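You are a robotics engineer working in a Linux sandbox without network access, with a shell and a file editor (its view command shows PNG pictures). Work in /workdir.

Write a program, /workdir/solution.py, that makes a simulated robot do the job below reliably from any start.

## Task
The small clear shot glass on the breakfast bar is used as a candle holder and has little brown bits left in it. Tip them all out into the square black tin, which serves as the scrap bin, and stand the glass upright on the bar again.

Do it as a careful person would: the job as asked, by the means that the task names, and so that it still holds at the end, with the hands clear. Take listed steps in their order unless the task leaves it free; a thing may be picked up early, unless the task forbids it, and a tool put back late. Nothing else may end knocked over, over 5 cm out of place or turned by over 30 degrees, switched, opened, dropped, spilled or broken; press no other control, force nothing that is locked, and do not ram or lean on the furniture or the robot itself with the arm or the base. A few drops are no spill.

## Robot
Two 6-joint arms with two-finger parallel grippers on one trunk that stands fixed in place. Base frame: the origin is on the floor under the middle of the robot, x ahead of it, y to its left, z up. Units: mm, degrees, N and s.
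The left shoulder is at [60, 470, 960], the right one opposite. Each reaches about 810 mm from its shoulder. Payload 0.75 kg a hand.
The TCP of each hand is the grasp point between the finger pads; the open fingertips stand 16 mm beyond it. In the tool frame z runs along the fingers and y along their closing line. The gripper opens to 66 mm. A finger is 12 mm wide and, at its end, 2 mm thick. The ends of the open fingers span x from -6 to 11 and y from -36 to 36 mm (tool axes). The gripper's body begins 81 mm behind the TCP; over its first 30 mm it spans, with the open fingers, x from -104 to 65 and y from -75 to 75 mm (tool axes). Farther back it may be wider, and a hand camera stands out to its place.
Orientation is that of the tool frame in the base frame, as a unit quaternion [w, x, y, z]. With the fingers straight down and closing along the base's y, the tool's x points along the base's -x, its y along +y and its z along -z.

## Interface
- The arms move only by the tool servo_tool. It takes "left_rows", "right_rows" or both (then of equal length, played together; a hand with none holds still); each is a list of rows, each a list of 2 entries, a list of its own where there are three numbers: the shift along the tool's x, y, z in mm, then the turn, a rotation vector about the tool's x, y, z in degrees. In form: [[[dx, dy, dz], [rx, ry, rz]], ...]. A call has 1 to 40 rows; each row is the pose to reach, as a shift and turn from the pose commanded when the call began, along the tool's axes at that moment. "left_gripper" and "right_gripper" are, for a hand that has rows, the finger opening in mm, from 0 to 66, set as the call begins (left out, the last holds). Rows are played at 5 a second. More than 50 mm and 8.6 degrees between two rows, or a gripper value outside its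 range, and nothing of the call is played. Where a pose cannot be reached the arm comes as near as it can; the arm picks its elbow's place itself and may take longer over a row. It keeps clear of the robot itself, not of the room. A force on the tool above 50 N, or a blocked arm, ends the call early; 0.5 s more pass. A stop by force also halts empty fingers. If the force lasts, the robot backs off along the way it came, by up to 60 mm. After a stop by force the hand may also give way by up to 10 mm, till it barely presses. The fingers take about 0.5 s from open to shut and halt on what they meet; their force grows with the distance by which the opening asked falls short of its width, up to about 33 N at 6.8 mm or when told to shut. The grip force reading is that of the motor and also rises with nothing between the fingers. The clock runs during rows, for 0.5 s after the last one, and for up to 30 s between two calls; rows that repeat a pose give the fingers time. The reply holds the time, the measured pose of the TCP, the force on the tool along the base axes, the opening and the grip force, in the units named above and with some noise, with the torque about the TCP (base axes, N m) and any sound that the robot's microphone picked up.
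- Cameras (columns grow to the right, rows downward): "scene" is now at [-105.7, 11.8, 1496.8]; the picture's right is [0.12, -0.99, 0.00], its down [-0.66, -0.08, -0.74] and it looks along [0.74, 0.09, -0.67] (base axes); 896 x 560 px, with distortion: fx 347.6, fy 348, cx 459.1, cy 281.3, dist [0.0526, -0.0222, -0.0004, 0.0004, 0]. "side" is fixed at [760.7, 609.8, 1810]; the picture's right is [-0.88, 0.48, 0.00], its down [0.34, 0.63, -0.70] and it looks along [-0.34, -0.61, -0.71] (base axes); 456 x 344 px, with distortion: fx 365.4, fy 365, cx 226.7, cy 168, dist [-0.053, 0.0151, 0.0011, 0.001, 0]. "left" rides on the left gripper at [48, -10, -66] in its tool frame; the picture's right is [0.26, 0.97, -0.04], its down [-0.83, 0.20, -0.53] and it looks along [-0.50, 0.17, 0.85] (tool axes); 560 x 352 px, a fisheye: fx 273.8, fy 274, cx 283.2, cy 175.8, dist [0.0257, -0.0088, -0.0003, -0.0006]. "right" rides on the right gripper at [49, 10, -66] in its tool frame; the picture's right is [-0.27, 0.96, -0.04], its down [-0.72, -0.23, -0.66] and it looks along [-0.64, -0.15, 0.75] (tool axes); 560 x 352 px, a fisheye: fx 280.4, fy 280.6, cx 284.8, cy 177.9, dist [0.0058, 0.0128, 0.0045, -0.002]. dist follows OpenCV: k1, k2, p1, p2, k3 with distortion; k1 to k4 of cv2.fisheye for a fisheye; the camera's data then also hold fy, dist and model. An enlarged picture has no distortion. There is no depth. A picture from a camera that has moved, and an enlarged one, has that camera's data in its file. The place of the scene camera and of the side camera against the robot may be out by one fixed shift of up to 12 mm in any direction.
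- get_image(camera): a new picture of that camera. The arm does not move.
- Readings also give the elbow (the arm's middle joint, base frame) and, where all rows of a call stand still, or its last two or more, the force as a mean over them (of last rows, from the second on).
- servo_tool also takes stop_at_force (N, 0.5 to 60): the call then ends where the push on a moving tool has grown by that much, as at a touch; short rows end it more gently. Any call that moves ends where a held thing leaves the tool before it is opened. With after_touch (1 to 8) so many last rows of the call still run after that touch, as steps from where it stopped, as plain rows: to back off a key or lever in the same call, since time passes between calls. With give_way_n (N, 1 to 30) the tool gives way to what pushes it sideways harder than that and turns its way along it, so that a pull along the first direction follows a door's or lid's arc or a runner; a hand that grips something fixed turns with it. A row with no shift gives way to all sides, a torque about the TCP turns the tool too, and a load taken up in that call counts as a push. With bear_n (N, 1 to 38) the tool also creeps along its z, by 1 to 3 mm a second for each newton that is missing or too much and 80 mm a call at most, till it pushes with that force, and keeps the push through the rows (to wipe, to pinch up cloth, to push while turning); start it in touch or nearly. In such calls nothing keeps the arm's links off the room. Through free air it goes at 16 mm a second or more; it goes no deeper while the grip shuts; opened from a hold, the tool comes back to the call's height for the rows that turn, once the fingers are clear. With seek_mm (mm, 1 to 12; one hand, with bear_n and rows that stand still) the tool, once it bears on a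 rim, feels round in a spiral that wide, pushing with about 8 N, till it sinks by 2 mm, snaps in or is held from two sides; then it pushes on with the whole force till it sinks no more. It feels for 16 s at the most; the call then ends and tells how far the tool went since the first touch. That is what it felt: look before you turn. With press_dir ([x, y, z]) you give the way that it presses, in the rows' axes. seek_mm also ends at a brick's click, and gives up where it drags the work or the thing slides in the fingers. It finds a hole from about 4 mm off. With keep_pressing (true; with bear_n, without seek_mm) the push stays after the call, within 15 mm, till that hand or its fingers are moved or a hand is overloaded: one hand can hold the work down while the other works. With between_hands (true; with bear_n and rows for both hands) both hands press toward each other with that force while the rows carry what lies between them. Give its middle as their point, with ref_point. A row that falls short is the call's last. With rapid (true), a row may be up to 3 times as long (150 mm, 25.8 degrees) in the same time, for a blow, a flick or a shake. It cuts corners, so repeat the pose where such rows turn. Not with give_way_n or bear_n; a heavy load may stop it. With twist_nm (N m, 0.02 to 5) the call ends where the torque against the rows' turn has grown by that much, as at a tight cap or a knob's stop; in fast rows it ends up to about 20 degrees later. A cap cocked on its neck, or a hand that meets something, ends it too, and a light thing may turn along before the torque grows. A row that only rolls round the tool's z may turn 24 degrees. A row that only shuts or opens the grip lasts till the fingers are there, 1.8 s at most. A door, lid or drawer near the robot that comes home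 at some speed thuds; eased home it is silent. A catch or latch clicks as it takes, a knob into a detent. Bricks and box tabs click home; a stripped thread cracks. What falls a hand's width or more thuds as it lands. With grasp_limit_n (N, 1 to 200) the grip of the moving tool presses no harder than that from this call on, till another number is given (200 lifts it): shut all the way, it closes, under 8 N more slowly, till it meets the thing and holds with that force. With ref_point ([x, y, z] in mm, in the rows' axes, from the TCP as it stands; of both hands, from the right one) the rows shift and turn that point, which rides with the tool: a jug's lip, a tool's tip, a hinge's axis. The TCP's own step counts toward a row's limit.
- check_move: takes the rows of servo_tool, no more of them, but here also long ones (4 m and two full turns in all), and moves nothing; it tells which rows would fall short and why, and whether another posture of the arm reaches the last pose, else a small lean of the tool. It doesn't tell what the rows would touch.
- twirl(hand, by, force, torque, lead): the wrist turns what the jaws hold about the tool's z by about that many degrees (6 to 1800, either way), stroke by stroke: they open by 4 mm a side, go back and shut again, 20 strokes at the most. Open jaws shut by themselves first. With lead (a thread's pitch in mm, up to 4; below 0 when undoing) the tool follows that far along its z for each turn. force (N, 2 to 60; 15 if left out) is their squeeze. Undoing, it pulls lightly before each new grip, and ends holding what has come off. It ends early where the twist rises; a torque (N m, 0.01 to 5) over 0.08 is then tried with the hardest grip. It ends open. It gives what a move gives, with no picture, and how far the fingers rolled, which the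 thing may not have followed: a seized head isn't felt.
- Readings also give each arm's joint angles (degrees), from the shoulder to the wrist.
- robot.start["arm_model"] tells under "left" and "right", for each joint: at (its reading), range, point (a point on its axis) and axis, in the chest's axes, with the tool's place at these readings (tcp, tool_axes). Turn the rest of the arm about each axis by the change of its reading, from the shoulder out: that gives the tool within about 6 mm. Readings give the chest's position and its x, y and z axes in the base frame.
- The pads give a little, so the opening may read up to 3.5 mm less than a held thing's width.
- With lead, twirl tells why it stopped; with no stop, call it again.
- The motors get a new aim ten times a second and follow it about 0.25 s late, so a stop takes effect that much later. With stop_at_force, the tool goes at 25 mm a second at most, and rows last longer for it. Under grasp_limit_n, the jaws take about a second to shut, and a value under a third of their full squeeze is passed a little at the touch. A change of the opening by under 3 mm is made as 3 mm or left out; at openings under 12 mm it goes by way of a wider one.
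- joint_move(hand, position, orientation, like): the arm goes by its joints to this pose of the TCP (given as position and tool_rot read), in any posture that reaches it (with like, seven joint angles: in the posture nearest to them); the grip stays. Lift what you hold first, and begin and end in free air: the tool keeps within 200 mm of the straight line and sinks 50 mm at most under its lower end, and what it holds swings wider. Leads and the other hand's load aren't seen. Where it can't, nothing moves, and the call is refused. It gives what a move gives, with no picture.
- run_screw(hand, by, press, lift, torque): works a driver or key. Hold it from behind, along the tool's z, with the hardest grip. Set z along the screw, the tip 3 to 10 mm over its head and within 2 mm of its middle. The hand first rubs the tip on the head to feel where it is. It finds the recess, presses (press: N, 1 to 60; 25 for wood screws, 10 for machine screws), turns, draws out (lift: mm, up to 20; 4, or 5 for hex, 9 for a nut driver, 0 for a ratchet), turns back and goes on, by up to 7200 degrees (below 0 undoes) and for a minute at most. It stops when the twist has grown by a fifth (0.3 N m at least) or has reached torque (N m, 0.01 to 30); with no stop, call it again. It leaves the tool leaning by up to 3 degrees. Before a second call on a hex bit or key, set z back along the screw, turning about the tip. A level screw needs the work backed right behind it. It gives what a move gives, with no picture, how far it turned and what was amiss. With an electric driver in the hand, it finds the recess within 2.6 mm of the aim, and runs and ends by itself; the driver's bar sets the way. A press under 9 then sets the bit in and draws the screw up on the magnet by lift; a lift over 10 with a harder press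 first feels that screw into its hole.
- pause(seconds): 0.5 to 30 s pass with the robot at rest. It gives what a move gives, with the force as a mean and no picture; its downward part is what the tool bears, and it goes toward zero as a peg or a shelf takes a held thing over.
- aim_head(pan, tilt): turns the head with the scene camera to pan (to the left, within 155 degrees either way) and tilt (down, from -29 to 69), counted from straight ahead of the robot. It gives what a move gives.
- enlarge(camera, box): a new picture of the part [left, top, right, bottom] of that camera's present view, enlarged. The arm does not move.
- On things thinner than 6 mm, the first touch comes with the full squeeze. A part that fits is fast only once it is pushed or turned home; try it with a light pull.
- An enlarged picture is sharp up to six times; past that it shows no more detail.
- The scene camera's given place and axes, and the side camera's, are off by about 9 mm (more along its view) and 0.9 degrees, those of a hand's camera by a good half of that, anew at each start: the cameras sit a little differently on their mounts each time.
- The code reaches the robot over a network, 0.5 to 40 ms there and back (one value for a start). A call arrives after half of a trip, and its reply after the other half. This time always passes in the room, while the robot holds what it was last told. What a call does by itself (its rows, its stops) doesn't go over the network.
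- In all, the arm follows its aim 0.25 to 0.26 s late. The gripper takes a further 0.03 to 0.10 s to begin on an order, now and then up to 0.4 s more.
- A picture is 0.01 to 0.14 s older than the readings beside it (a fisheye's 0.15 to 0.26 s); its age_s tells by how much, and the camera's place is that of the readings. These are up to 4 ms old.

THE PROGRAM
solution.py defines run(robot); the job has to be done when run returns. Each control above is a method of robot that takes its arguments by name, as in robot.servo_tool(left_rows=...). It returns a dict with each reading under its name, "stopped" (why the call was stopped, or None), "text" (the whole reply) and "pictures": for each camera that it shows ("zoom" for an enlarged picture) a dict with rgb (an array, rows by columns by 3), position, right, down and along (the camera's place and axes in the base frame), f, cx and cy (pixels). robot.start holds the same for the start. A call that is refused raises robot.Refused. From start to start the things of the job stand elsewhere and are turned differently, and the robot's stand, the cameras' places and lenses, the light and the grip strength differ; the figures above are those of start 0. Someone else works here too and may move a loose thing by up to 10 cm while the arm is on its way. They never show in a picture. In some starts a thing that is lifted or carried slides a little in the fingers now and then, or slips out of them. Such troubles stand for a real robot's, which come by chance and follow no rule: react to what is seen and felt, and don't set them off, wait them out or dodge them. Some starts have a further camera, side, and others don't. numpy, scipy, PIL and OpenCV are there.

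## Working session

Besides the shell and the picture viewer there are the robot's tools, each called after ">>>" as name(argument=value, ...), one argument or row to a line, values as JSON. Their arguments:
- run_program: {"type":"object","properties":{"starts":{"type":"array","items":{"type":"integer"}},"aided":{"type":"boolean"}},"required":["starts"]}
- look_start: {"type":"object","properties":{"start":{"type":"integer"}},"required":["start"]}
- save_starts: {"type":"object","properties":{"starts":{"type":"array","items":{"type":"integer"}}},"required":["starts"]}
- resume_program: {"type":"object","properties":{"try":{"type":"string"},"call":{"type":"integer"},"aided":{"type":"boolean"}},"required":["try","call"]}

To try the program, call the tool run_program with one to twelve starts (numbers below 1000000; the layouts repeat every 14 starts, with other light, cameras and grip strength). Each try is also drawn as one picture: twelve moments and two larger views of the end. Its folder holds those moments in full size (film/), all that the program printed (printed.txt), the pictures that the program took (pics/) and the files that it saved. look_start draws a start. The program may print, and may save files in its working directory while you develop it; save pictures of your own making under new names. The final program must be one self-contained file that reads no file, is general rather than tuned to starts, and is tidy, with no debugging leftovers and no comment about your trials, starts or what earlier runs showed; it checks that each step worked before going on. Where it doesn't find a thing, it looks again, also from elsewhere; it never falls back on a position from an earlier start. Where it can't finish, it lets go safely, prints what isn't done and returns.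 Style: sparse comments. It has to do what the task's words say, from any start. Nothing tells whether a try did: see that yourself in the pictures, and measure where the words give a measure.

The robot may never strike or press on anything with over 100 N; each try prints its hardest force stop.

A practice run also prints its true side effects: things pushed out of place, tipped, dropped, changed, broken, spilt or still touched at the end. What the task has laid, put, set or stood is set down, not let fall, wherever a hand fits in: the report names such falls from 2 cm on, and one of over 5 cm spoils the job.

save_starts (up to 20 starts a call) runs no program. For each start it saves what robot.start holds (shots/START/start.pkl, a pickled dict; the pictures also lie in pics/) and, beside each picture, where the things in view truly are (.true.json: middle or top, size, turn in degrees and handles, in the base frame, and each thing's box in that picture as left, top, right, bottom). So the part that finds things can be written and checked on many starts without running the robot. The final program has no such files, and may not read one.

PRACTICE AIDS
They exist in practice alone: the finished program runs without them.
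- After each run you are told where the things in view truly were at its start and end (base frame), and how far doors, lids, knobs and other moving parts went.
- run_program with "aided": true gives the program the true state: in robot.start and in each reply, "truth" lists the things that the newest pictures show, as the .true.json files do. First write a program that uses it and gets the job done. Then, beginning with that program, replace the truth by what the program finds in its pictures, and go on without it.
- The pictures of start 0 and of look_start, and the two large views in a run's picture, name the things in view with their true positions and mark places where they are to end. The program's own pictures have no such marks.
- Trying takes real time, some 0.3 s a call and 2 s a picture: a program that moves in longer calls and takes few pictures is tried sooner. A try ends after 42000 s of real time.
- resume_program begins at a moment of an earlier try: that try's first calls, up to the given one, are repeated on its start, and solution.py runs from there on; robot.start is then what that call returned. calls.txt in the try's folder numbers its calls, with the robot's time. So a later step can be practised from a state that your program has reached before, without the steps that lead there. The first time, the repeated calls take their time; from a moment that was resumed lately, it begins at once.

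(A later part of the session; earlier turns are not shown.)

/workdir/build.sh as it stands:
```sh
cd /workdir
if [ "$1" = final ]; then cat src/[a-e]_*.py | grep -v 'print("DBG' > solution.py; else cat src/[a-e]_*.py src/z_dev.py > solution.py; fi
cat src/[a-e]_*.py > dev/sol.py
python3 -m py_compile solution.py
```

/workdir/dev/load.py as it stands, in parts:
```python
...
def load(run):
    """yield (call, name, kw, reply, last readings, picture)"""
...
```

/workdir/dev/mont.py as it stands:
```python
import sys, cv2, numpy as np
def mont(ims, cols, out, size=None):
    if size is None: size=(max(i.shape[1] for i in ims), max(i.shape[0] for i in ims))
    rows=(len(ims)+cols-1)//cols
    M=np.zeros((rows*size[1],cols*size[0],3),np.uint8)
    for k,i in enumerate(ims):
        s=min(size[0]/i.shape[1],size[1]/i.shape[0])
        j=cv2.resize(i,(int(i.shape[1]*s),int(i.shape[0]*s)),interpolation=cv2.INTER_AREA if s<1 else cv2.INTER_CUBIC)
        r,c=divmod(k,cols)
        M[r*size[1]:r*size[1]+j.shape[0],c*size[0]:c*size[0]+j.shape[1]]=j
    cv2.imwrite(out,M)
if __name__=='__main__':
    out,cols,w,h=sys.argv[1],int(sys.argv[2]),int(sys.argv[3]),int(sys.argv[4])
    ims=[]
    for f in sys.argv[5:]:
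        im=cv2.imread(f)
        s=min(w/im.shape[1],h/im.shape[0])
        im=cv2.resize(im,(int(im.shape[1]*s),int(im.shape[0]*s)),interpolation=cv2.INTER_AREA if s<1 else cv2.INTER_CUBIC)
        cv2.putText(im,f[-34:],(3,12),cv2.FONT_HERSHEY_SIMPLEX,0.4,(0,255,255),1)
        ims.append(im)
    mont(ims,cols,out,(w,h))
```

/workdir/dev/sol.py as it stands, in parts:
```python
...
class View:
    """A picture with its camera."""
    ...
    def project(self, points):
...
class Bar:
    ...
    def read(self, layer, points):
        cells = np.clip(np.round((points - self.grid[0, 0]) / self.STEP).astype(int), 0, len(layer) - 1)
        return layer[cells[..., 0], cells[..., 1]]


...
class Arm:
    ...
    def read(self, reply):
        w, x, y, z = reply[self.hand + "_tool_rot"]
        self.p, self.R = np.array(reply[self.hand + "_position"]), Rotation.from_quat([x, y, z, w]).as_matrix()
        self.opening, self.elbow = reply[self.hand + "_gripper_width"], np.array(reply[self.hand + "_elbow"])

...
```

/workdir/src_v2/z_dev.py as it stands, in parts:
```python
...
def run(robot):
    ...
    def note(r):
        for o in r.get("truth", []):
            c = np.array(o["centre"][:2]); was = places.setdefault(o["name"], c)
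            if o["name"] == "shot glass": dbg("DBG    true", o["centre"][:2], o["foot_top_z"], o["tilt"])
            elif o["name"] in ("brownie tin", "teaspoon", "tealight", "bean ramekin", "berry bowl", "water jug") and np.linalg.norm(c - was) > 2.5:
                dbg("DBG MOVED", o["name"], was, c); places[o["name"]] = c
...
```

View /tmp/z.png

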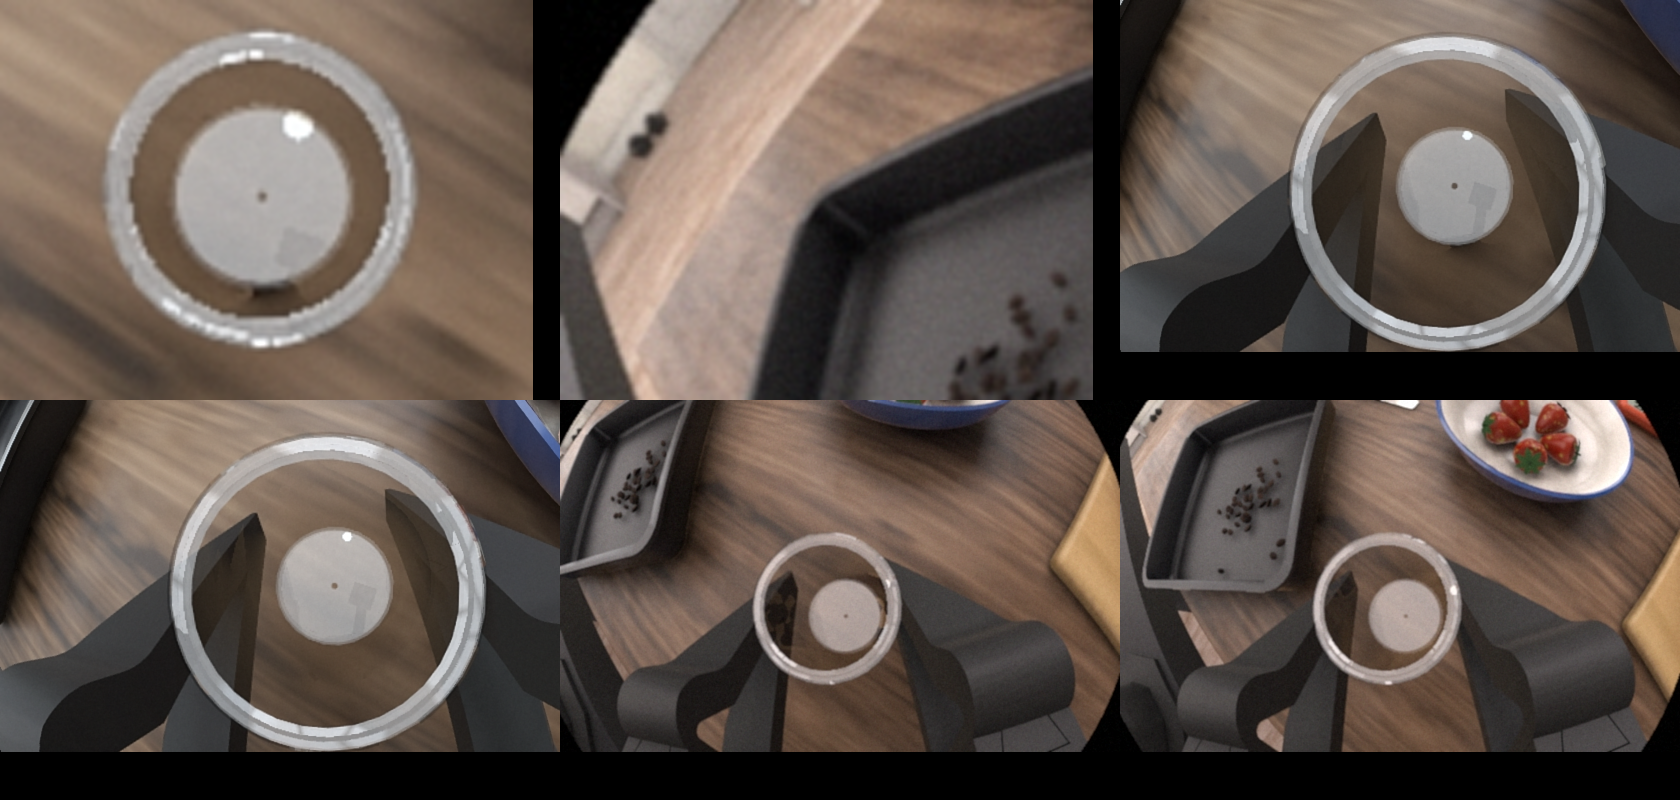

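```bash
cd /workdir && cat > dev/ends.py <<'EOF'
import sys, glob, re, cv2, numpy as np
sys.path.insert(0,'/workdir/dev')
from mont import mont
run=sys.argv[1]
T=[]
for d in sorted(glob.glob(f'/workdir/runs/{run}_start*'), key=lambda s:int(s.split('start')[-1])):
    name=d.split('start')[-1]
    hand=sorted(glob.glob(d+'/pics/*_left.png')+glob.glob(d+'/pics/*_right.png'))
    big=cv2.imread(d+'/film.png')[600:,:640]
    m=(big[...,0]>230)&(big[...,2]>230)&(big[...,1]<60)
    end=cv2.imread(sorted(glob.glob(d+'/film/*'))[-1])
    if m.any():
        ys,xs=np.nonzero(m); cx,cy=(xs.min()+xs.max())//2,(ys.min()+ys.max())//2
        w=max((xs.max()-xs.min())//2+22,int(((ys.max()-ys.min())//2+14)*1.6)); h=int(w/1.6)
        end=end[max(0,cy-h):cy+h,max(0,cx-w):cx+w]
    end=cv2.resize(end,(368,230),interpolation=cv2.INTER_CUBIC)
    end=np.uint8(255*(end/255.)**0.7)
    g=cv2.resize(cv2.imread(hand[-1])[110:300,210:380],(176,196)); g=np.pad(g,((17,17),(0,4),(0,0)))
    t=np.hstack([end,g]); cv2.putText(t,name,(5,20),cv2.FONT_HERSHEY_SIMPLEX,0.7,(0,255,255),2)
    T.append(t)
mont(T,3,'/tmp/ends.png',(548,232))
EOF
python3 dev/ends.py 016
```

```text
(no output)
```

View /tmp/ends.png

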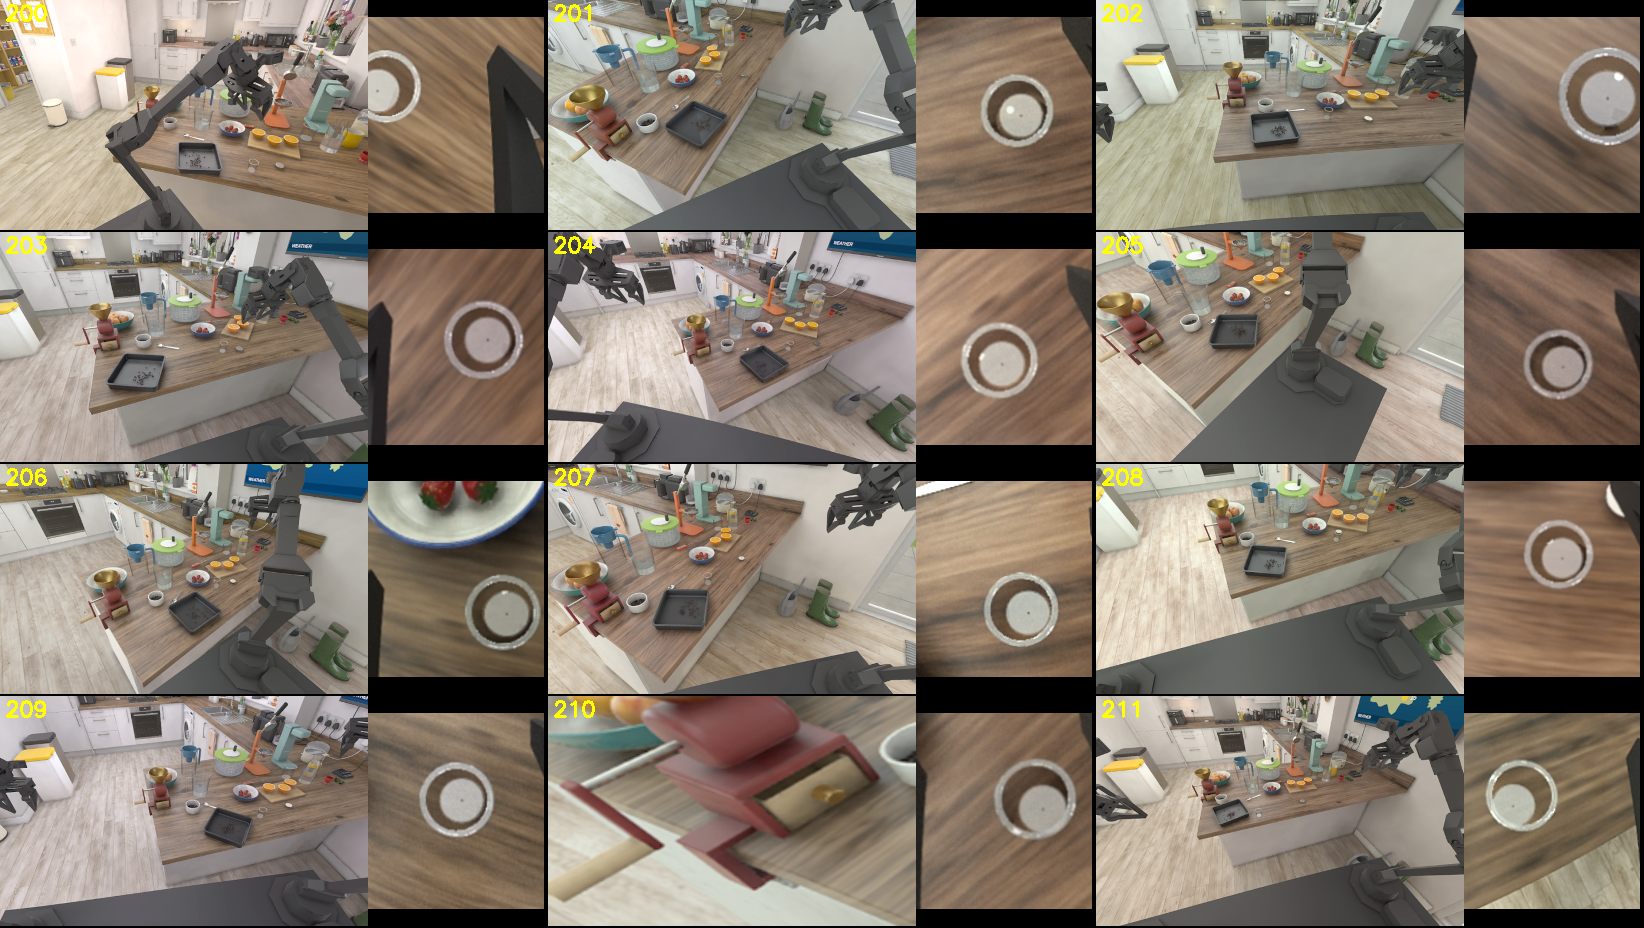

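```bash
cd /workdir && cat runs/016_start202/pics/000_scene.json | head -c 600; echo; ls shots/6/pics | head -20; cat > dev/ends.py <<'EOF'
import sys, glob, json, cv2, numpy as np
sys.path.insert(0,'/workdir/dev')
from mont import mont
import sol
run=sys.argv[1]
T=[]
for d in sorted(glob.glob(f'/workdir/runs/{run}_start*'), key=lambda s:int(s.split('start')[-1])):
    name=d.split('start')[-1]
    tr=json.load(open(f'/workdir/shots/{int(name)%14}/pics/000_scene.true.json'))
    tr=tr if isinstance(tr,list) else tr.get('things',tr)
    tin=None
    for f in glob.glob(f'/workdir/shots/{int(name)%14}/pics/*.true.json'):
        for o in json.load(open(f)):
            if o['name']=='brownie tin': tin=np.array(o['centre'],float)
    hand=sorted(glob.glob(d+'/pics/*_left.png')+glob.glob(d+'/pics/*_right.png'))
    cam=json.load(open(sorted(glob.glob(d+'/pics/*_scene.json'))[-1])); cam['rgb']=cv2.imread(d+'/pics/000_scene.png')
    v=sol.View(cam)
    end=cv2.imread(sorted(glob.glob(d+'/film/*'))[-1])
    k=end.shape[1]/v.size[0]
    cx,cy=(v.project(tin)*k).astype(int); w,h=80,50
    end=np.pad(end,((h,h),(w,w),(0,0)))[cy:cy+2*h,cx:cx+2*w]
    end=cv2.resize(end,(368,230),interpolation=cv2.INTER_CUBIC)
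    end=np.uint8(255*(end/255.)**0.7)
    x0=240 if 'right' in hand[-1] else 160
    g=cv2.resize(cv2.imread(hand[-1])[110:300,x0:x0+170],(176,196)); g=np.pad(g,((17,17),(0,4),(0,0)))
    t=np.hstack([end,g]); cv2.putText(t,name,(5,20),cv2.FONT_HERSHEY_SIMPLEX,0.7,(0,255,255),2)
    T.append(t)
mont(T,3,'/tmp/ends.png',(548,232))
EOF
python3 dev/ends.py 016
```

```text
{"position": [-99.4, -6.4, 1508.4], "right": [-0.0594, -0.9982, 0.0], "down": [-0.5819, 0.0346, -0.8125], "along": [0.8111, -0.0483, -0.5829], "f": 389.4, "cx": 430.9, "cy": 284.4, "fy": 388.7, "dist": [0.0599, -0.0036, 0.0002, 0.0008, 0], "model": "radial", "age_s": 0.047}
000_left.json
000_left.png
000_left.true.json
000_right.json
000_right.png
000_right.true.json
000_scene.json
000_scene.png
000_scene.true.json
000_side.json
000_side.png
000_side.true.jsonTraceback (most recent call last):
  File "/workdir/dev/ends.py", line 14, in <module>
    if o['name']=='brownie tin': tin=np.array(o['centre'],float)
       ~^^^^^^^^
TypeError: string indices must be integers, not 'str'
```

View /tmp/ends.png

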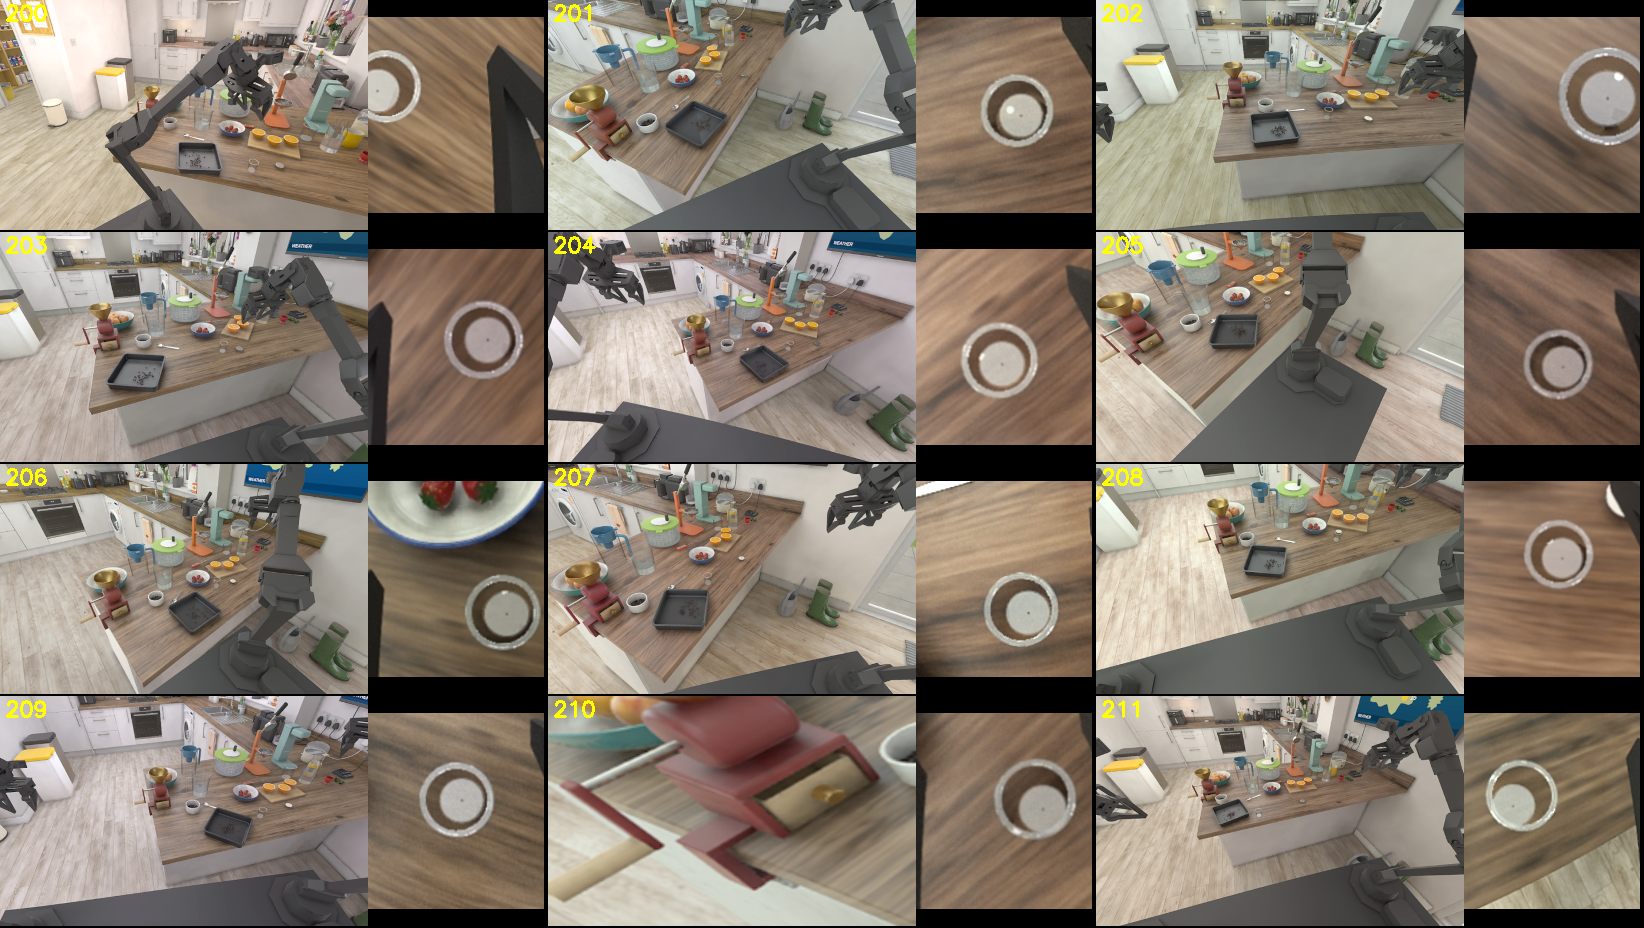

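```bash
cd /workdir && head -c 300 shots/6/pics/000_scene.true.json; echo; python3 - <<'EOF'
s=open('/workdir/dev/ends.py').read()
s=s.replace("for o in json.load(open(f)):","for o in [x for v in json.load(open(f)).values() if isinstance(v,list) for x in v if isinstance(x,dict)]:")
open('/workdir/dev/ends.py','w').write(s)
EOF
python3 dev/ends.py 016 && echo ok
```

```text
{"time_s": 0.0, "things": [{"name": "shot glass", "centre": [618.0, -372.0, 988.0], "size": [46.0, 45.0, 58.0], "yaw": -155.0, "tilt": 0, "foot_top_z": [959.0, 1017.0], "box": [543, 276, 566, 307]}, {"name": "brownie tin", "centre": [524.0, -60.0, 980.0], "size": [210.0, 210.0, 42.0], "yaw": 96.0, "
ok
```

View /tmp/ends.png

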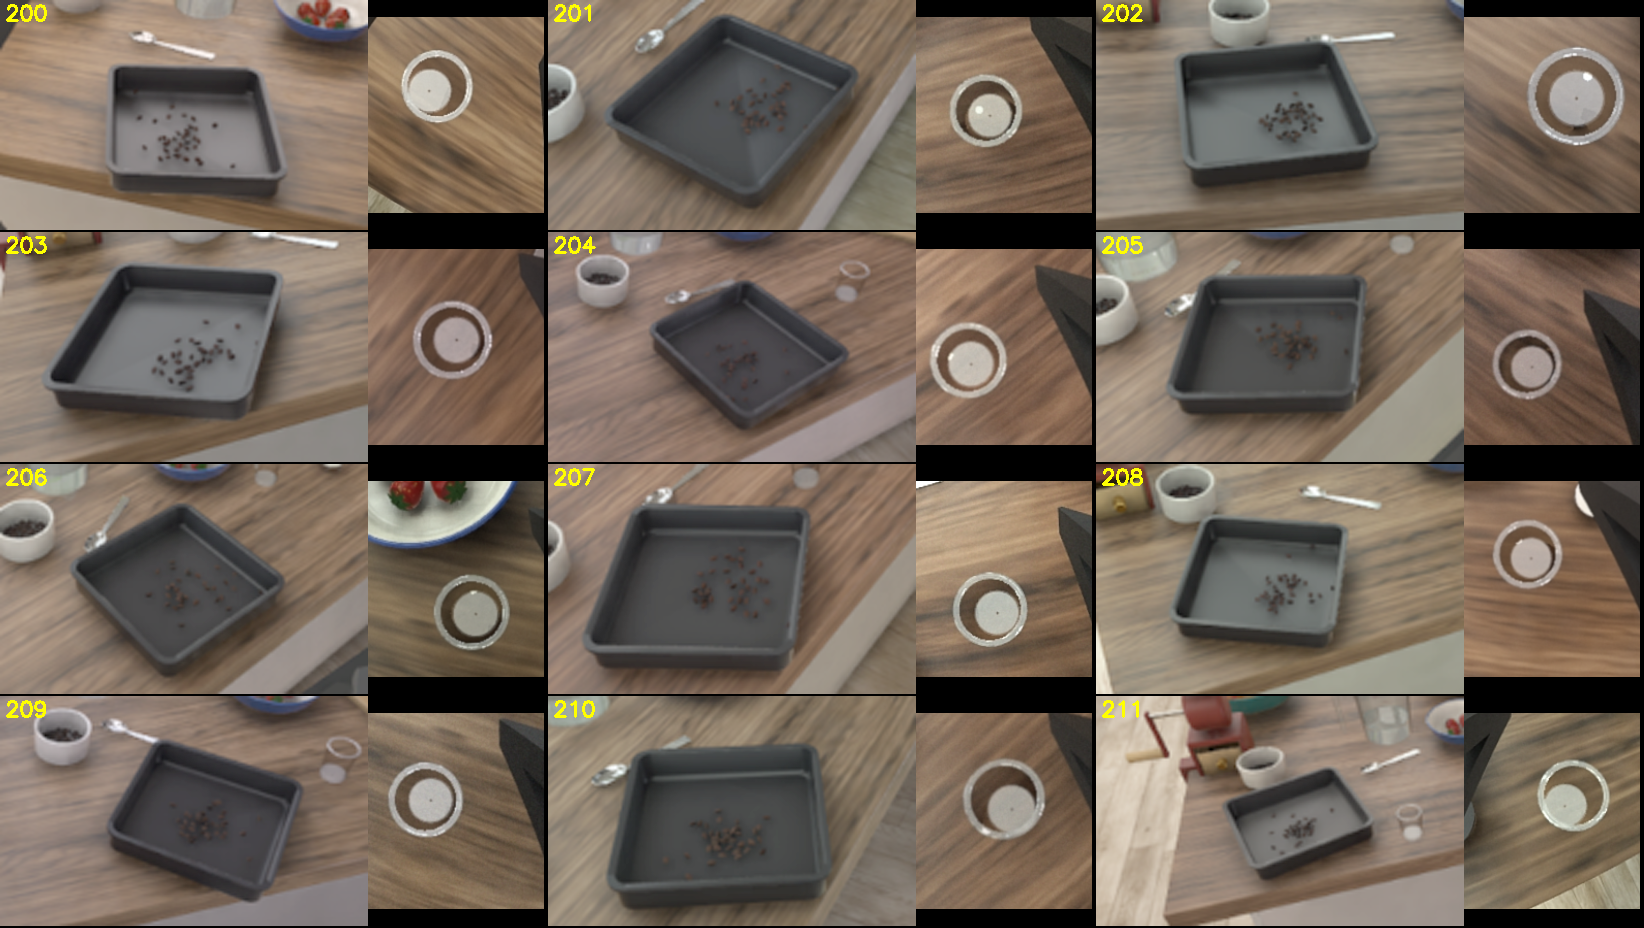

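>>> run_program(
  starts=[212,213,3011,4520,7777,10025,23456,50002,81234,123457,500011,999983],
)

```text
start 212: the program ran to its end; ended at 102 s after 76 calls; force stops 0; side effects: none; picture: runs/017_start212/film.png
truly, at the start (base frame, mm): shot glass middle [661.0, -147.0, 951.0], turned -27.0 degrees; brownie tin middle [371.0, 165.0, 943.0], turned 104.0 degrees; coffee mill crank middle [367.0, 583.0, 985.0], turned to 0.0 degrees (shut 0.0, open 360.0); grounds drawer middle [450.0, 491.0, 945.0], slid to 0.0 (shut 0.0, open 77.0); bean ramekin middle [522.0, 283.0, 946.0], turned -39.0 degrees; apple middle [619.0, 622.0, 966.0], turned -41.0 degrees; water jug middle [667.0, 342.0, 997.0], turned 174.0 degrees; fruit bowl middle [660.0, 634.0, 959.0], turned -44.0 degrees
truly, at the end (base frame, mm): shot glass middle [662.0, -148.0, 951.0], turned -28.0 degrees; brownie tin middle [371.0, 165.0, 943.0], turned 104.0 degrees; coffee mill crank middle [367.0, 583.0, 985.0], turned to 0.0 degrees (shut 0.0, open 360.0); grounds drawer middle [450.0, 491.0, 945.0], slid to 0.0 (shut 0.0, open 77.0); apple middle [619.0, 622.0, 966.0], turned -41.0 degrees
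truly, parts that move: coffee mill crank turns from 0 (shut) to 360 (open) degrees: 0 at the start, 0 to 0 on the way, 0 at the end; grounds drawer slides from 0 (shut) to 77 (open) mm: 0 at the start, 0 to 0 on the way, 0 at the end
Done: the bits are in the tin and the glass stands on the bar.

start 213: the program ran to its end; ended at 141 s after 109 calls; force stops 0; side effects: none; picture: runs/017_start213/film.png
truly, at the start (base frame, mm): shot glass middle [377.0, -586.0, 973.0], turned 102.0 degrees; brownie tin middle [365.0, -142.0, 966.0], turned -171.0 degrees; teaspoon middle [519.0, -308.0, 949.0], turned 13.0 degrees; strawberry middle [572.0, -539.0, 965.0], turned -174.0 degrees; strawberry middle [587.0, -512.0, 965.0], turned 114.0 degrees
truly, at the end (base frame, mm): shot glass middle [383.0, -335.0, 973.0], turned 143.0 degrees; brownie tin middle [365.0, -142.0, 966.0], turned -171.0 degrees; strawberry middle [572.0, -539.0, 965.0], turned -174.0 degrees; strawberry middle [587.0, -512.0, 965.0], turned 114.0 degrees; berry bowl middle [598.0, -536.0, 969.0], turned -102.0 degrees; teaspoon middle [519.0, -308.0, 949.0], turned 13.0 degrees; strawberry middle [592.0, -562.0, 965.0], turned -102.0 degrees; strawberry middle [617.0, -519.0, 965.0], turned 42.0 degrees; strawberry middle [620.0, -549.0, 965.0], turned -30.0 degrees; tealight middle [410.0, -762.0, 953.0], turned -133.0 degrees
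truly, parts that move: grounds drawer slides from 0 (shut) to 78 (open) mm: 0 at the start, 0 to 0 on the way, 0 at the end; coffee mill crank turns from 0 (shut) to 360 (open) degrees: 0 at the start, 0 to 0 on the way, 0 at the end
Recovering: the glass slid in the fingers.
Recovering: the glass slid in the fingers.
Done: the bits are in the tin and the glass stands on the bar.

start 3011: the program ran to its end; ended at 173 s after 116 calls; force stops 0; side effects: none; picture: runs/017_start3011/film.png
truly, at the start (base frame, mm): shot glass middle [729.0, -227.0, 889.0], turned 104.0 degrees; brownie tin middle [695.0, 172.0, 882.0], turned 20.0 degrees
truly, at the end (base frame, mm): shot glass middle [633.0, -8.0, 889.0], turned 118.0 degrees; brownie tin middle [696.0, 172.0, 882.0], turned 20.0 degrees
truly, parts that move: grounds drawer slides from 0 (shut) to 71 (open) mm: 0 at the start, 0 to 0 on the way, 0 at the end; coffee mill crank turns from 0 (shut) to 360 (open) degrees: 0 at the start, 0 to 0 on the way, 0 at the end
Done: the bits are in the tin and the glass stands on the bar.

start 4520: the program ran to its end; ended at 88 s after 60 calls; force stops 0; side effects: none; picture: runs/017_start4520/film.png
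truly, at the start (base frame, mm): shot glass middle [585.0, -560.0, 901.0], turned 115.0 degrees; brownie tin middle [502.0, -112.0, 894.0], turned 68.0 degrees
truly, at the end (base frame, mm): shot glass middle [564.0, -427.0, 901.0], turned 94.0 degrees; brownie tin middle [502.0, -112.0, 894.0], turned 68.0 degrees
truly, parts that move: grounds drawer slides from 0 (shut) to 72 (open) mm: 0 at the start, 0 to 0 on the way, 0 at the end; coffee mill crank turns from 0 (shut) to 360 (open) degrees: 0 at the start, 0 to 0 on the way, 0 at the end
Recovering: the glass slid in the fingers.
Done: the bits are in the tin and the glass stands on the bar.

start 7777: the program ran to its end; ended at 93 s after 74 calls; force stops 0; side effects: none; picture: runs/017_start7777/film.png
truly, at the start (base frame, mm): shot glass middle [552.0, -494.0, 991.0], turned -111.0 degrees; brownie tin middle [495.0, -15.0, 983.0], turned -22.0 degrees; tealight middle [538.0, -588.0, 970.0], turned 99.0 degrees
truly, at the end (base frame, mm): shot glass middle [554.0, -493.0, 991.0], turned -99.0 degrees; brownie tin middle [495.0, -15.0, 983.0], turned -22.0 degrees; tealight middle [538.0, -588.0, 970.0], turned 99.0 degrees
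truly, parts that move: grounds drawer slides from 0 (shut) to 79 (open) mm: 0 at the start, 0 to 0 on the way, 0 at the end; coffee mill crank turns from 0 (shut) to 360 (open) degrees: 0 at the start, 0 to 0 on the way, 0 at the end
Done: the bits are in the tin and the glass stands on the bar.

start 10025: the program ran to its end; ended at 173 s after 117 calls; force stops 0; side effects: none; picture: runs/017_start10025/film.png
truly, at the start (base frame, mm): shot glass middle [729.0, -227.0, 889.0], turned 104.0 degrees; brownie tin middle [695.0, 172.0, 882.0], turned 20.0 degrees
truly, at the end (base frame, mm): shot glass middle [645.0, -29.0, 889.0], turned 122.0 degrees; brownie tin middle [695.0, 172.0, 882.0], turned 20.0 degrees
truly, parts that move: grounds drawer slides from 0 (shut) to 71 (open) mm: 0 at the start, 0 to 0 on the way, 0 at the end; coffee mill crank turns from 0 (shut) to 360 (open) degrees: 0 at the start, 0 to 0 on the way, 0 at the end
Recovering: the glass slid in the fingers.
Done: the bits are in the tin and the glass stands on the bar.

start 23456: the program ran to its end; ended at 83 s after 60 calls; force stops 0; side effects: none; picture: runs/017_start23456/film.png
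truly, at the start (base frame, mm): shot glass middle [618.0, -372.0, 988.0], turned -155.0 degrees; brownie tin middle [524.0, -60.0, 980.0], turned 96.0 degrees; tealight middle [585.0, -583.0, 967.0], turned -43.0 degrees
truly, at the end (base frame, mm): shot glass middle [623.0, -372.0, 988.0], turned -146.0 degrees; brownie tin middle [524.0, -60.0, 980.0], turned 96.0 degrees; tealight middle [585.0, -583.0, 967.0], turned -43.0 degrees
truly, parts that move: grounds drawer slides from 0 (shut) to 79 (open) mm: 0 at the start, 0 to 0 on the way, 0 at the end; coffee mill crank turns from 0 (shut) to 360 (open) degrees: 0 at the start, 0 to 0 on the way, 0 at the end
Done: the bits are in the tin and the glass stands on the bar.

start 50002: the program ran to its end; ended at 103 s after 74 calls; force stops 0; side effects: none; picture: runs/017_start50002/film.png
truly, at the start (base frame, mm): shot glass middle [727.0, -199.0, 904.0], turned -72.0 degrees; brownie tin middle [524.0, -22.0, 897.0], turned -42.0 degrees; coffee mill crank middle [485.0, 446.0, 936.0], turned to 0.0 degrees (shut 0.0, open 360.0); grounds drawer middle [557.0, 355.0, 898.0], slid to 0.0 (shut 0.0, open 72.0)
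truly, at the end (base frame, mm): shot glass middle [733.0, -201.0, 904.0], turned -67.0 degrees; brownie tin middle [524.0, -22.0, 897.0], turned -42.0 degrees; coffee mill crank middle [485.0, 446.0, 936.0], turned to 0.0 degrees (shut 0.0, open 360.0); grounds drawer middle [557.0, 355.0, 898.0], slid to 0.0 (shut 0.0, open 72.0)
truly, parts that move: coffee mill crank turns from 0 (shut) to 360 (open) degrees: 0 at the start, 0 to 0 on the way, 0 at the end; grounds drawer slides from 0 (shut) to 72 (open) mm: 0 at the start, 0 to 0 on the way, 0 at the end
Done: the bits are in the tin and the glass stands on the bar.

start 81234: the program ran to its end; ended at 85 s after 63 calls; force stops 0; side effects: none; picture: runs/017_start81234/film.png
truly, at the start (base frame, mm): shot glass middle [618.0, -372.0, 988.0], turned -155.0 degrees; brownie tin middle [524.0, -60.0, 980.0], turned 96.0 degrees; tealight middle [585.0, -583.0, 967.0], turned -43.0 degrees
truly, at the end (base frame, mm): shot glass middle [622.0, -370.0, 988.0], turned -143.0 degrees; brownie tin middle [524.0, -60.0, 980.0], turned 96.0 degrees; tealight middle [585.0, -583.0, 967.0], turned -43.0 degrees
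truly, parts that move: grounds drawer slides from 0 (shut) to 79 (open) mm: 0 at the start, 0 to 0 on the way, 0 at the end; coffee mill crank turns from 0 (shut) to 360 (open) degrees: 0 at the start, 0 to 0 on the way, 0 at the end
Done: the bits are in the tin and the glass stands on the bar.

start 123457: the program ran to its end; ended at 178 s after 132 calls; force stops 0; side effects: none; picture: runs/017_start123457/film.png
truly, at the start (base frame, mm): shot glass middle [730.0, -347.0, 898.0], turned -79.0 degrees; brownie tin middle [458.0, -134.0, 891.0], turned -146.0 degrees; coffee mill crank middle [482.0, 288.0, 930.0], turned to 0.0 degrees (shut 0.0, open 360.0)
truly, at the end (base frame, mm): shot glass middle [736.0, -351.0, 898.0], turned -79.0 degrees; brownie tin middle [458.0, -134.0, 891.0], turned -146.0 degrees; coffee mill crank middle [482.0, 288.0, 930.0], turned to 0.0 degrees (shut 0.0, open 360.0)
truly, parts that move: coffee mill crank turns from 0 (shut) to 360 (open) degrees: 0 at the start, 0 to 0 on the way, 0 at the end; grounds drawer slides from 0 (shut) to 72 (open) mm: 0 at the start, 0 to 0 on the way, 0 at the end
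Recovering: the glass slid in the fingers.
Done: the bits are in the tin and the glass stands on the bar.

start 500011: the program ran to its end; ended at 209 s after 158 calls; force stops 0; side effects: none; picture: runs/017_start500011/film.png
truly, at the start (base frame, mm): shot glass middle [729.0, -227.0, 889.0], turned 104.0 degrees; brownie tin middle [695.0, 172.0, 882.0], turned 20.0 degrees
truly, at the end (base frame, mm): shot glass middle [642.0, 11.0, 889.0], turned 125.0 degrees; brownie tin middle [693.0, 180.0, 882.0], turned 17.0 degrees
truly, parts that move: grounds drawer slides from 0 (shut) to 71 (open) mm: 0 at the start, 0 to 0 on the way, 0 at the end; coffee mill crank turns from 0 (shut) to 360 (open) degrees: 0 at the start, 0 to 0 on the way, 0 at the end
Done: the bits are in the tin and the glass stands on the bar.

start 999983: the program ran to its end; ended at 104 s after 78 calls; force stops 0; side effects: none; picture: runs/017_start999983/film.png
truly, at the start (base frame, mm): shot glass middle [730.0, -347.0, 898.0], turned -79.0 degrees; brownie tin middle [458.0, -134.0, 891.0], turned -146.0 degrees; coffee mill crank middle [482.0, 288.0, 930.0], turned to 0.0 degrees (shut 0.0, open 360.0)
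truly, at the end (base frame, mm): shot glass middle [733.0, -342.0, 898.0], turned -78.0 degrees; brownie tin middle [458.0, -134.0, 891.0], turned -146.0 degrees; coffee mill crank middle [482.0, 288.0, 930.0], turned to 0.0 degrees (shut 0.0, open 360.0)
truly, parts that move: coffee mill crank turns from 0 (shut) to 360 (open) degrees: 0 at the start, 0 to 0 on the way, 0 at the end; grounds drawer slides from 0 (shut) to 72 (open) mm: 0 at the start, 0 to 0 on the way, 0 at the end
Done: the bits are in the tin and the glass stands on the bar.
```

```bash
cd /workdir && cp solution.py /workdir/dev/final_v1.py && python3 dev/ends.py 017 && awk '{printf "%s:%s%s ", $1,$2,substr($4,1,1)}' runs/017_start500011/calls.txt; echo; ls runs/017_start500011/pics | grep png | tr '\n' ' '
```

```text
1:4.0s 2:7.1s 3:7.1g 4:7.8e 5:11.4s 6:14.6s 7:23.1s 8:24.1p 9:24.1g 10:26.7s 11:27.7p 12:27.7g 13:29.1s 14:30.0s 15:31.1p 16:31.1g 17:32.9s 18:33.8s 19:34.7s 20:35.6s 21:36.5s 22:37.5p 23:37.5g 24:39.6s 25:40.6s 26:41.6p 27:41.6g 28:42.5s 29:43.4s 30:44.4p 31:44.4g 32:46.0s 33:46.0g 34:48.3s 35:49.4s 36:50.4s 37:50.4g 38:52.3s 39:52.3g 40:54.3s 41:54.3g 42:55.2s 43:56.5s 44:58.5s 45:59.6s 46:60.9s 47:60.9g 48:62.3s 49:65.2s 50:66.2p 51:66.2g 52:74.8s 53:76.5s 54:78.8s 55:78.9g 56:79.6e 57:83.4s 58:91.9s 59:93.0s 60:94.0p 61:94.0g 62:96.4s 63:97.3s 64:98.2s 65:99.1s 66:100.1p 67:100.1g 68:101.5s 69:102.5p 70:102.5g 71:104.1s 72:105.0s 73:106.0s 74:106.8s 75:107.8s 76:108.8p 77:108.8g 78:111.1s 79:112.0s 80:113.2s 81:114.1s 82:115.0s 83:116.0p 84:116.0g 85:116.9s 86:118.0s 87:119.0s 88:120.1s 89:121.0s 90:122.0p 91:122.0g 92:122.9s 93:123.8s 94:124.7s 95:125.6s 96:126.5s 97:127.6p 98:127.6g 99:128.5s 100:129.4s 101:130.3s 102:131.2s 103:132.1s 104:133.1p 105:133.2g 106:134.1s 107:135.0s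 108:135.9s 109:136.8s 110:137.7s 111:138.7p 112:138.7g 113:139.7s 114:140.6s 115:141.5s 116:142.4s 117:143.3s 118:144.3p 119:144.3g 120:145.9s 121:145.9g 122:150.0s 123:151.3s 124:152.2s 125:153.1s 126:154.3s 127:154.3g 128:157.2s 129:157.2g 130:159.8s 131:159.8g 132:161.9s 133:161.9g 134:163.7s 135:164.6s 136:165.5s 137:166.4s 138:170.3s 139:175.4s 140:180.3s 141:180.3g 142:182.9s 143:182.9g 144:184.2s 145:184.3g 146:186.8s 147:187.7s 148:188.6s 149:189.7s 150:191.0s 151:192.1s 152:192.1g 153:193.5s 154:197.4s 155:198.4p 156:198.4g 157:206.9s 158:208.8s 
000_left.png 000_right.png 000_scene.png 000_side.png 004_scene.png 005_zoom.png 012_right.png 015_right.png 020_right.png 028_right.png 033_right.png 037_right.png 040_right.png 044_right.png 047_right.png 049_right.png 056_right.png 061_right.png 066_scene.png 067_zoom.png 073_left.png 080_left.png 084_left.png 092_left.png 100_left.png 108_left.png 115_left.png 123_left.png 131_left.png 139_left.png 141_left.png 148_left.png 150_left.png 153_left.png 155_left.png 165_left.png 167_left.png 169_left.png 177_left.png 181_left.png 
```

View /tmp/ends.png

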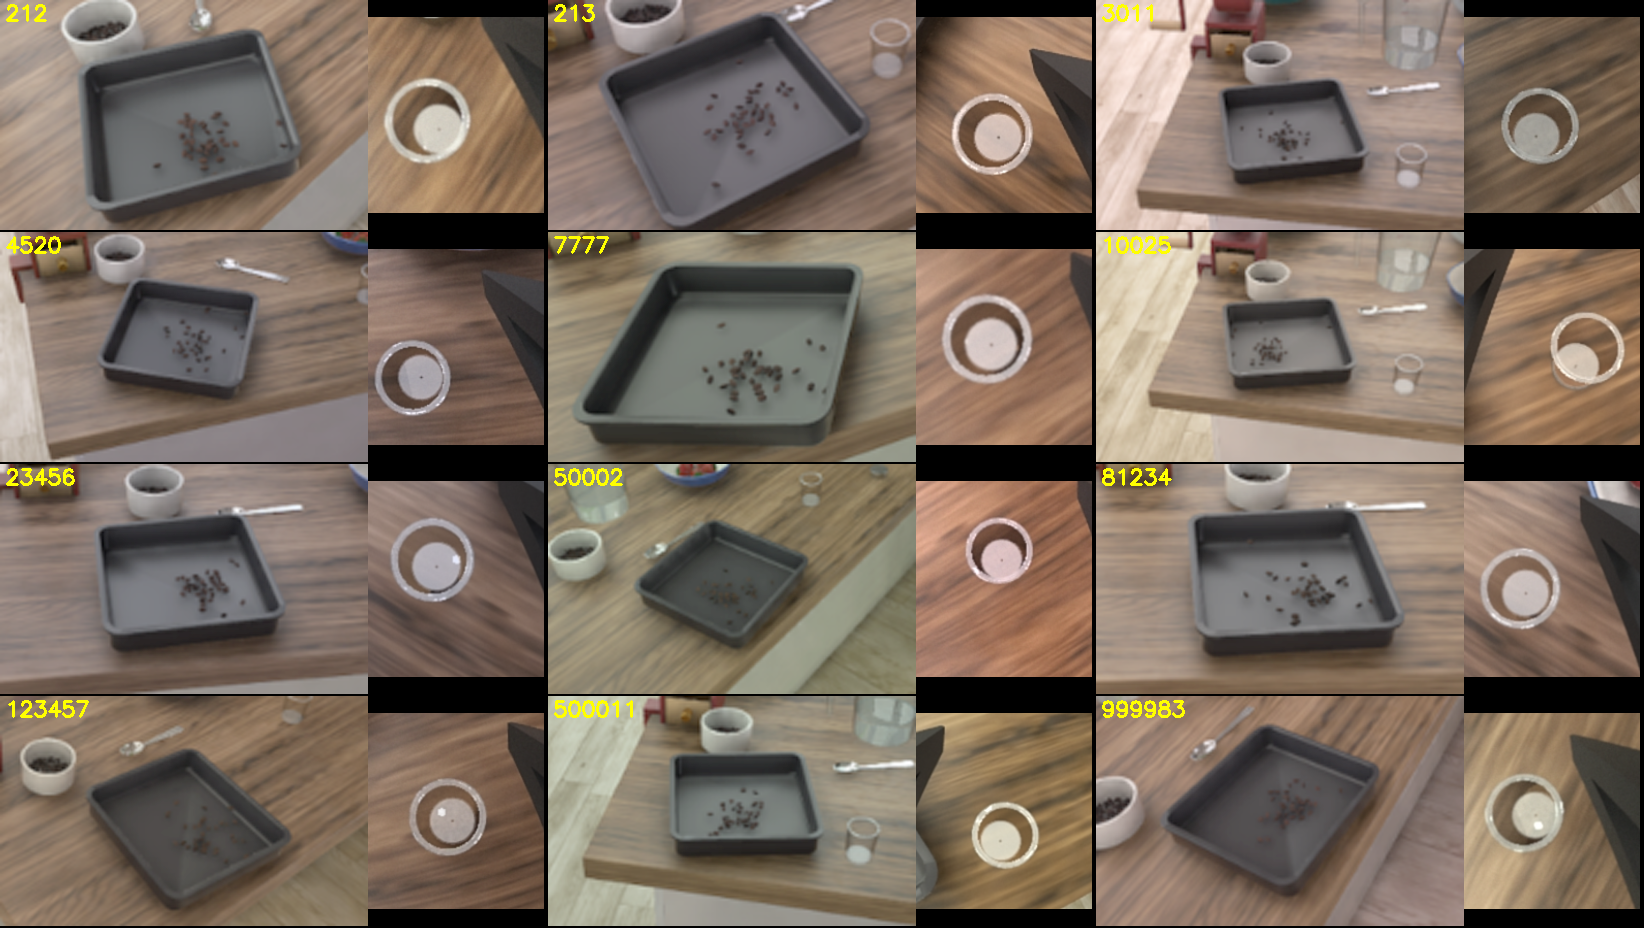

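```bash
cd /workdir && sh build.sh
```

```text
(no output)
```

>>> run_program(
  starts=[500011,3011],
  aided=true,
)

```text
start 500011: the program ran to its end; ended at 218 s after 160 calls; force stops 0; side effects: none; picture: runs/018_start500011/film.png
truly, at the start (base frame, mm): shot glass middle [729.0, -227.0, 889.0], turned 104.0 degrees; brownie tin middle [695.0, 172.0, 882.0], turned 20.0 degrees
truly, at the end (base frame, mm): shot glass middle [642.0, 10.0, 889.0], turned 122.0 degrees; brownie tin middle [692.0, 169.0, 882.0], turned 18.0 degrees
truly, parts that move: grounds drawer slides from 0 (shut) to 71 (open) mm: 0 at the start, 0 to 0 on the way, 0 at the end; coffee mill crank turns from 0 (shut) to 360 (open) degrees: 0 at the start, 0 to 0 on the way, 0 at the end
Done: the bits are in the tin and the glass stands on the bar.

start 3011: the program ran to its end; ended at 174 s after 120 calls; force stops 0; side effects: none; picture: runs/018_start3011/film.png
truly, at the start (base frame, mm): shot glass middle [729.0, -227.0, 889.0], turned 104.0 degrees; brownie tin middle [695.0, 172.0, 882.0], turned 20.0 degrees
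truly, at the end (base frame, mm): shot glass middle [633.0, -9.0, 889.0], turned 113.0 degrees; brownie tin middle [695.0, 172.0, 882.0], turned 20.0 degrees
truly, parts that move: grounds drawer slides from 0 (shut) to 71 (open) mm: 0 at the start, 0 to 0 on the way, 0 at the end; coffee mill crank turns from 0 (shut) to 360 (open) degrees: 0 at the start, 0 to 0 on the way, 0 at the end
Done: the bits are in the tin and the glass stands on the bar.
```

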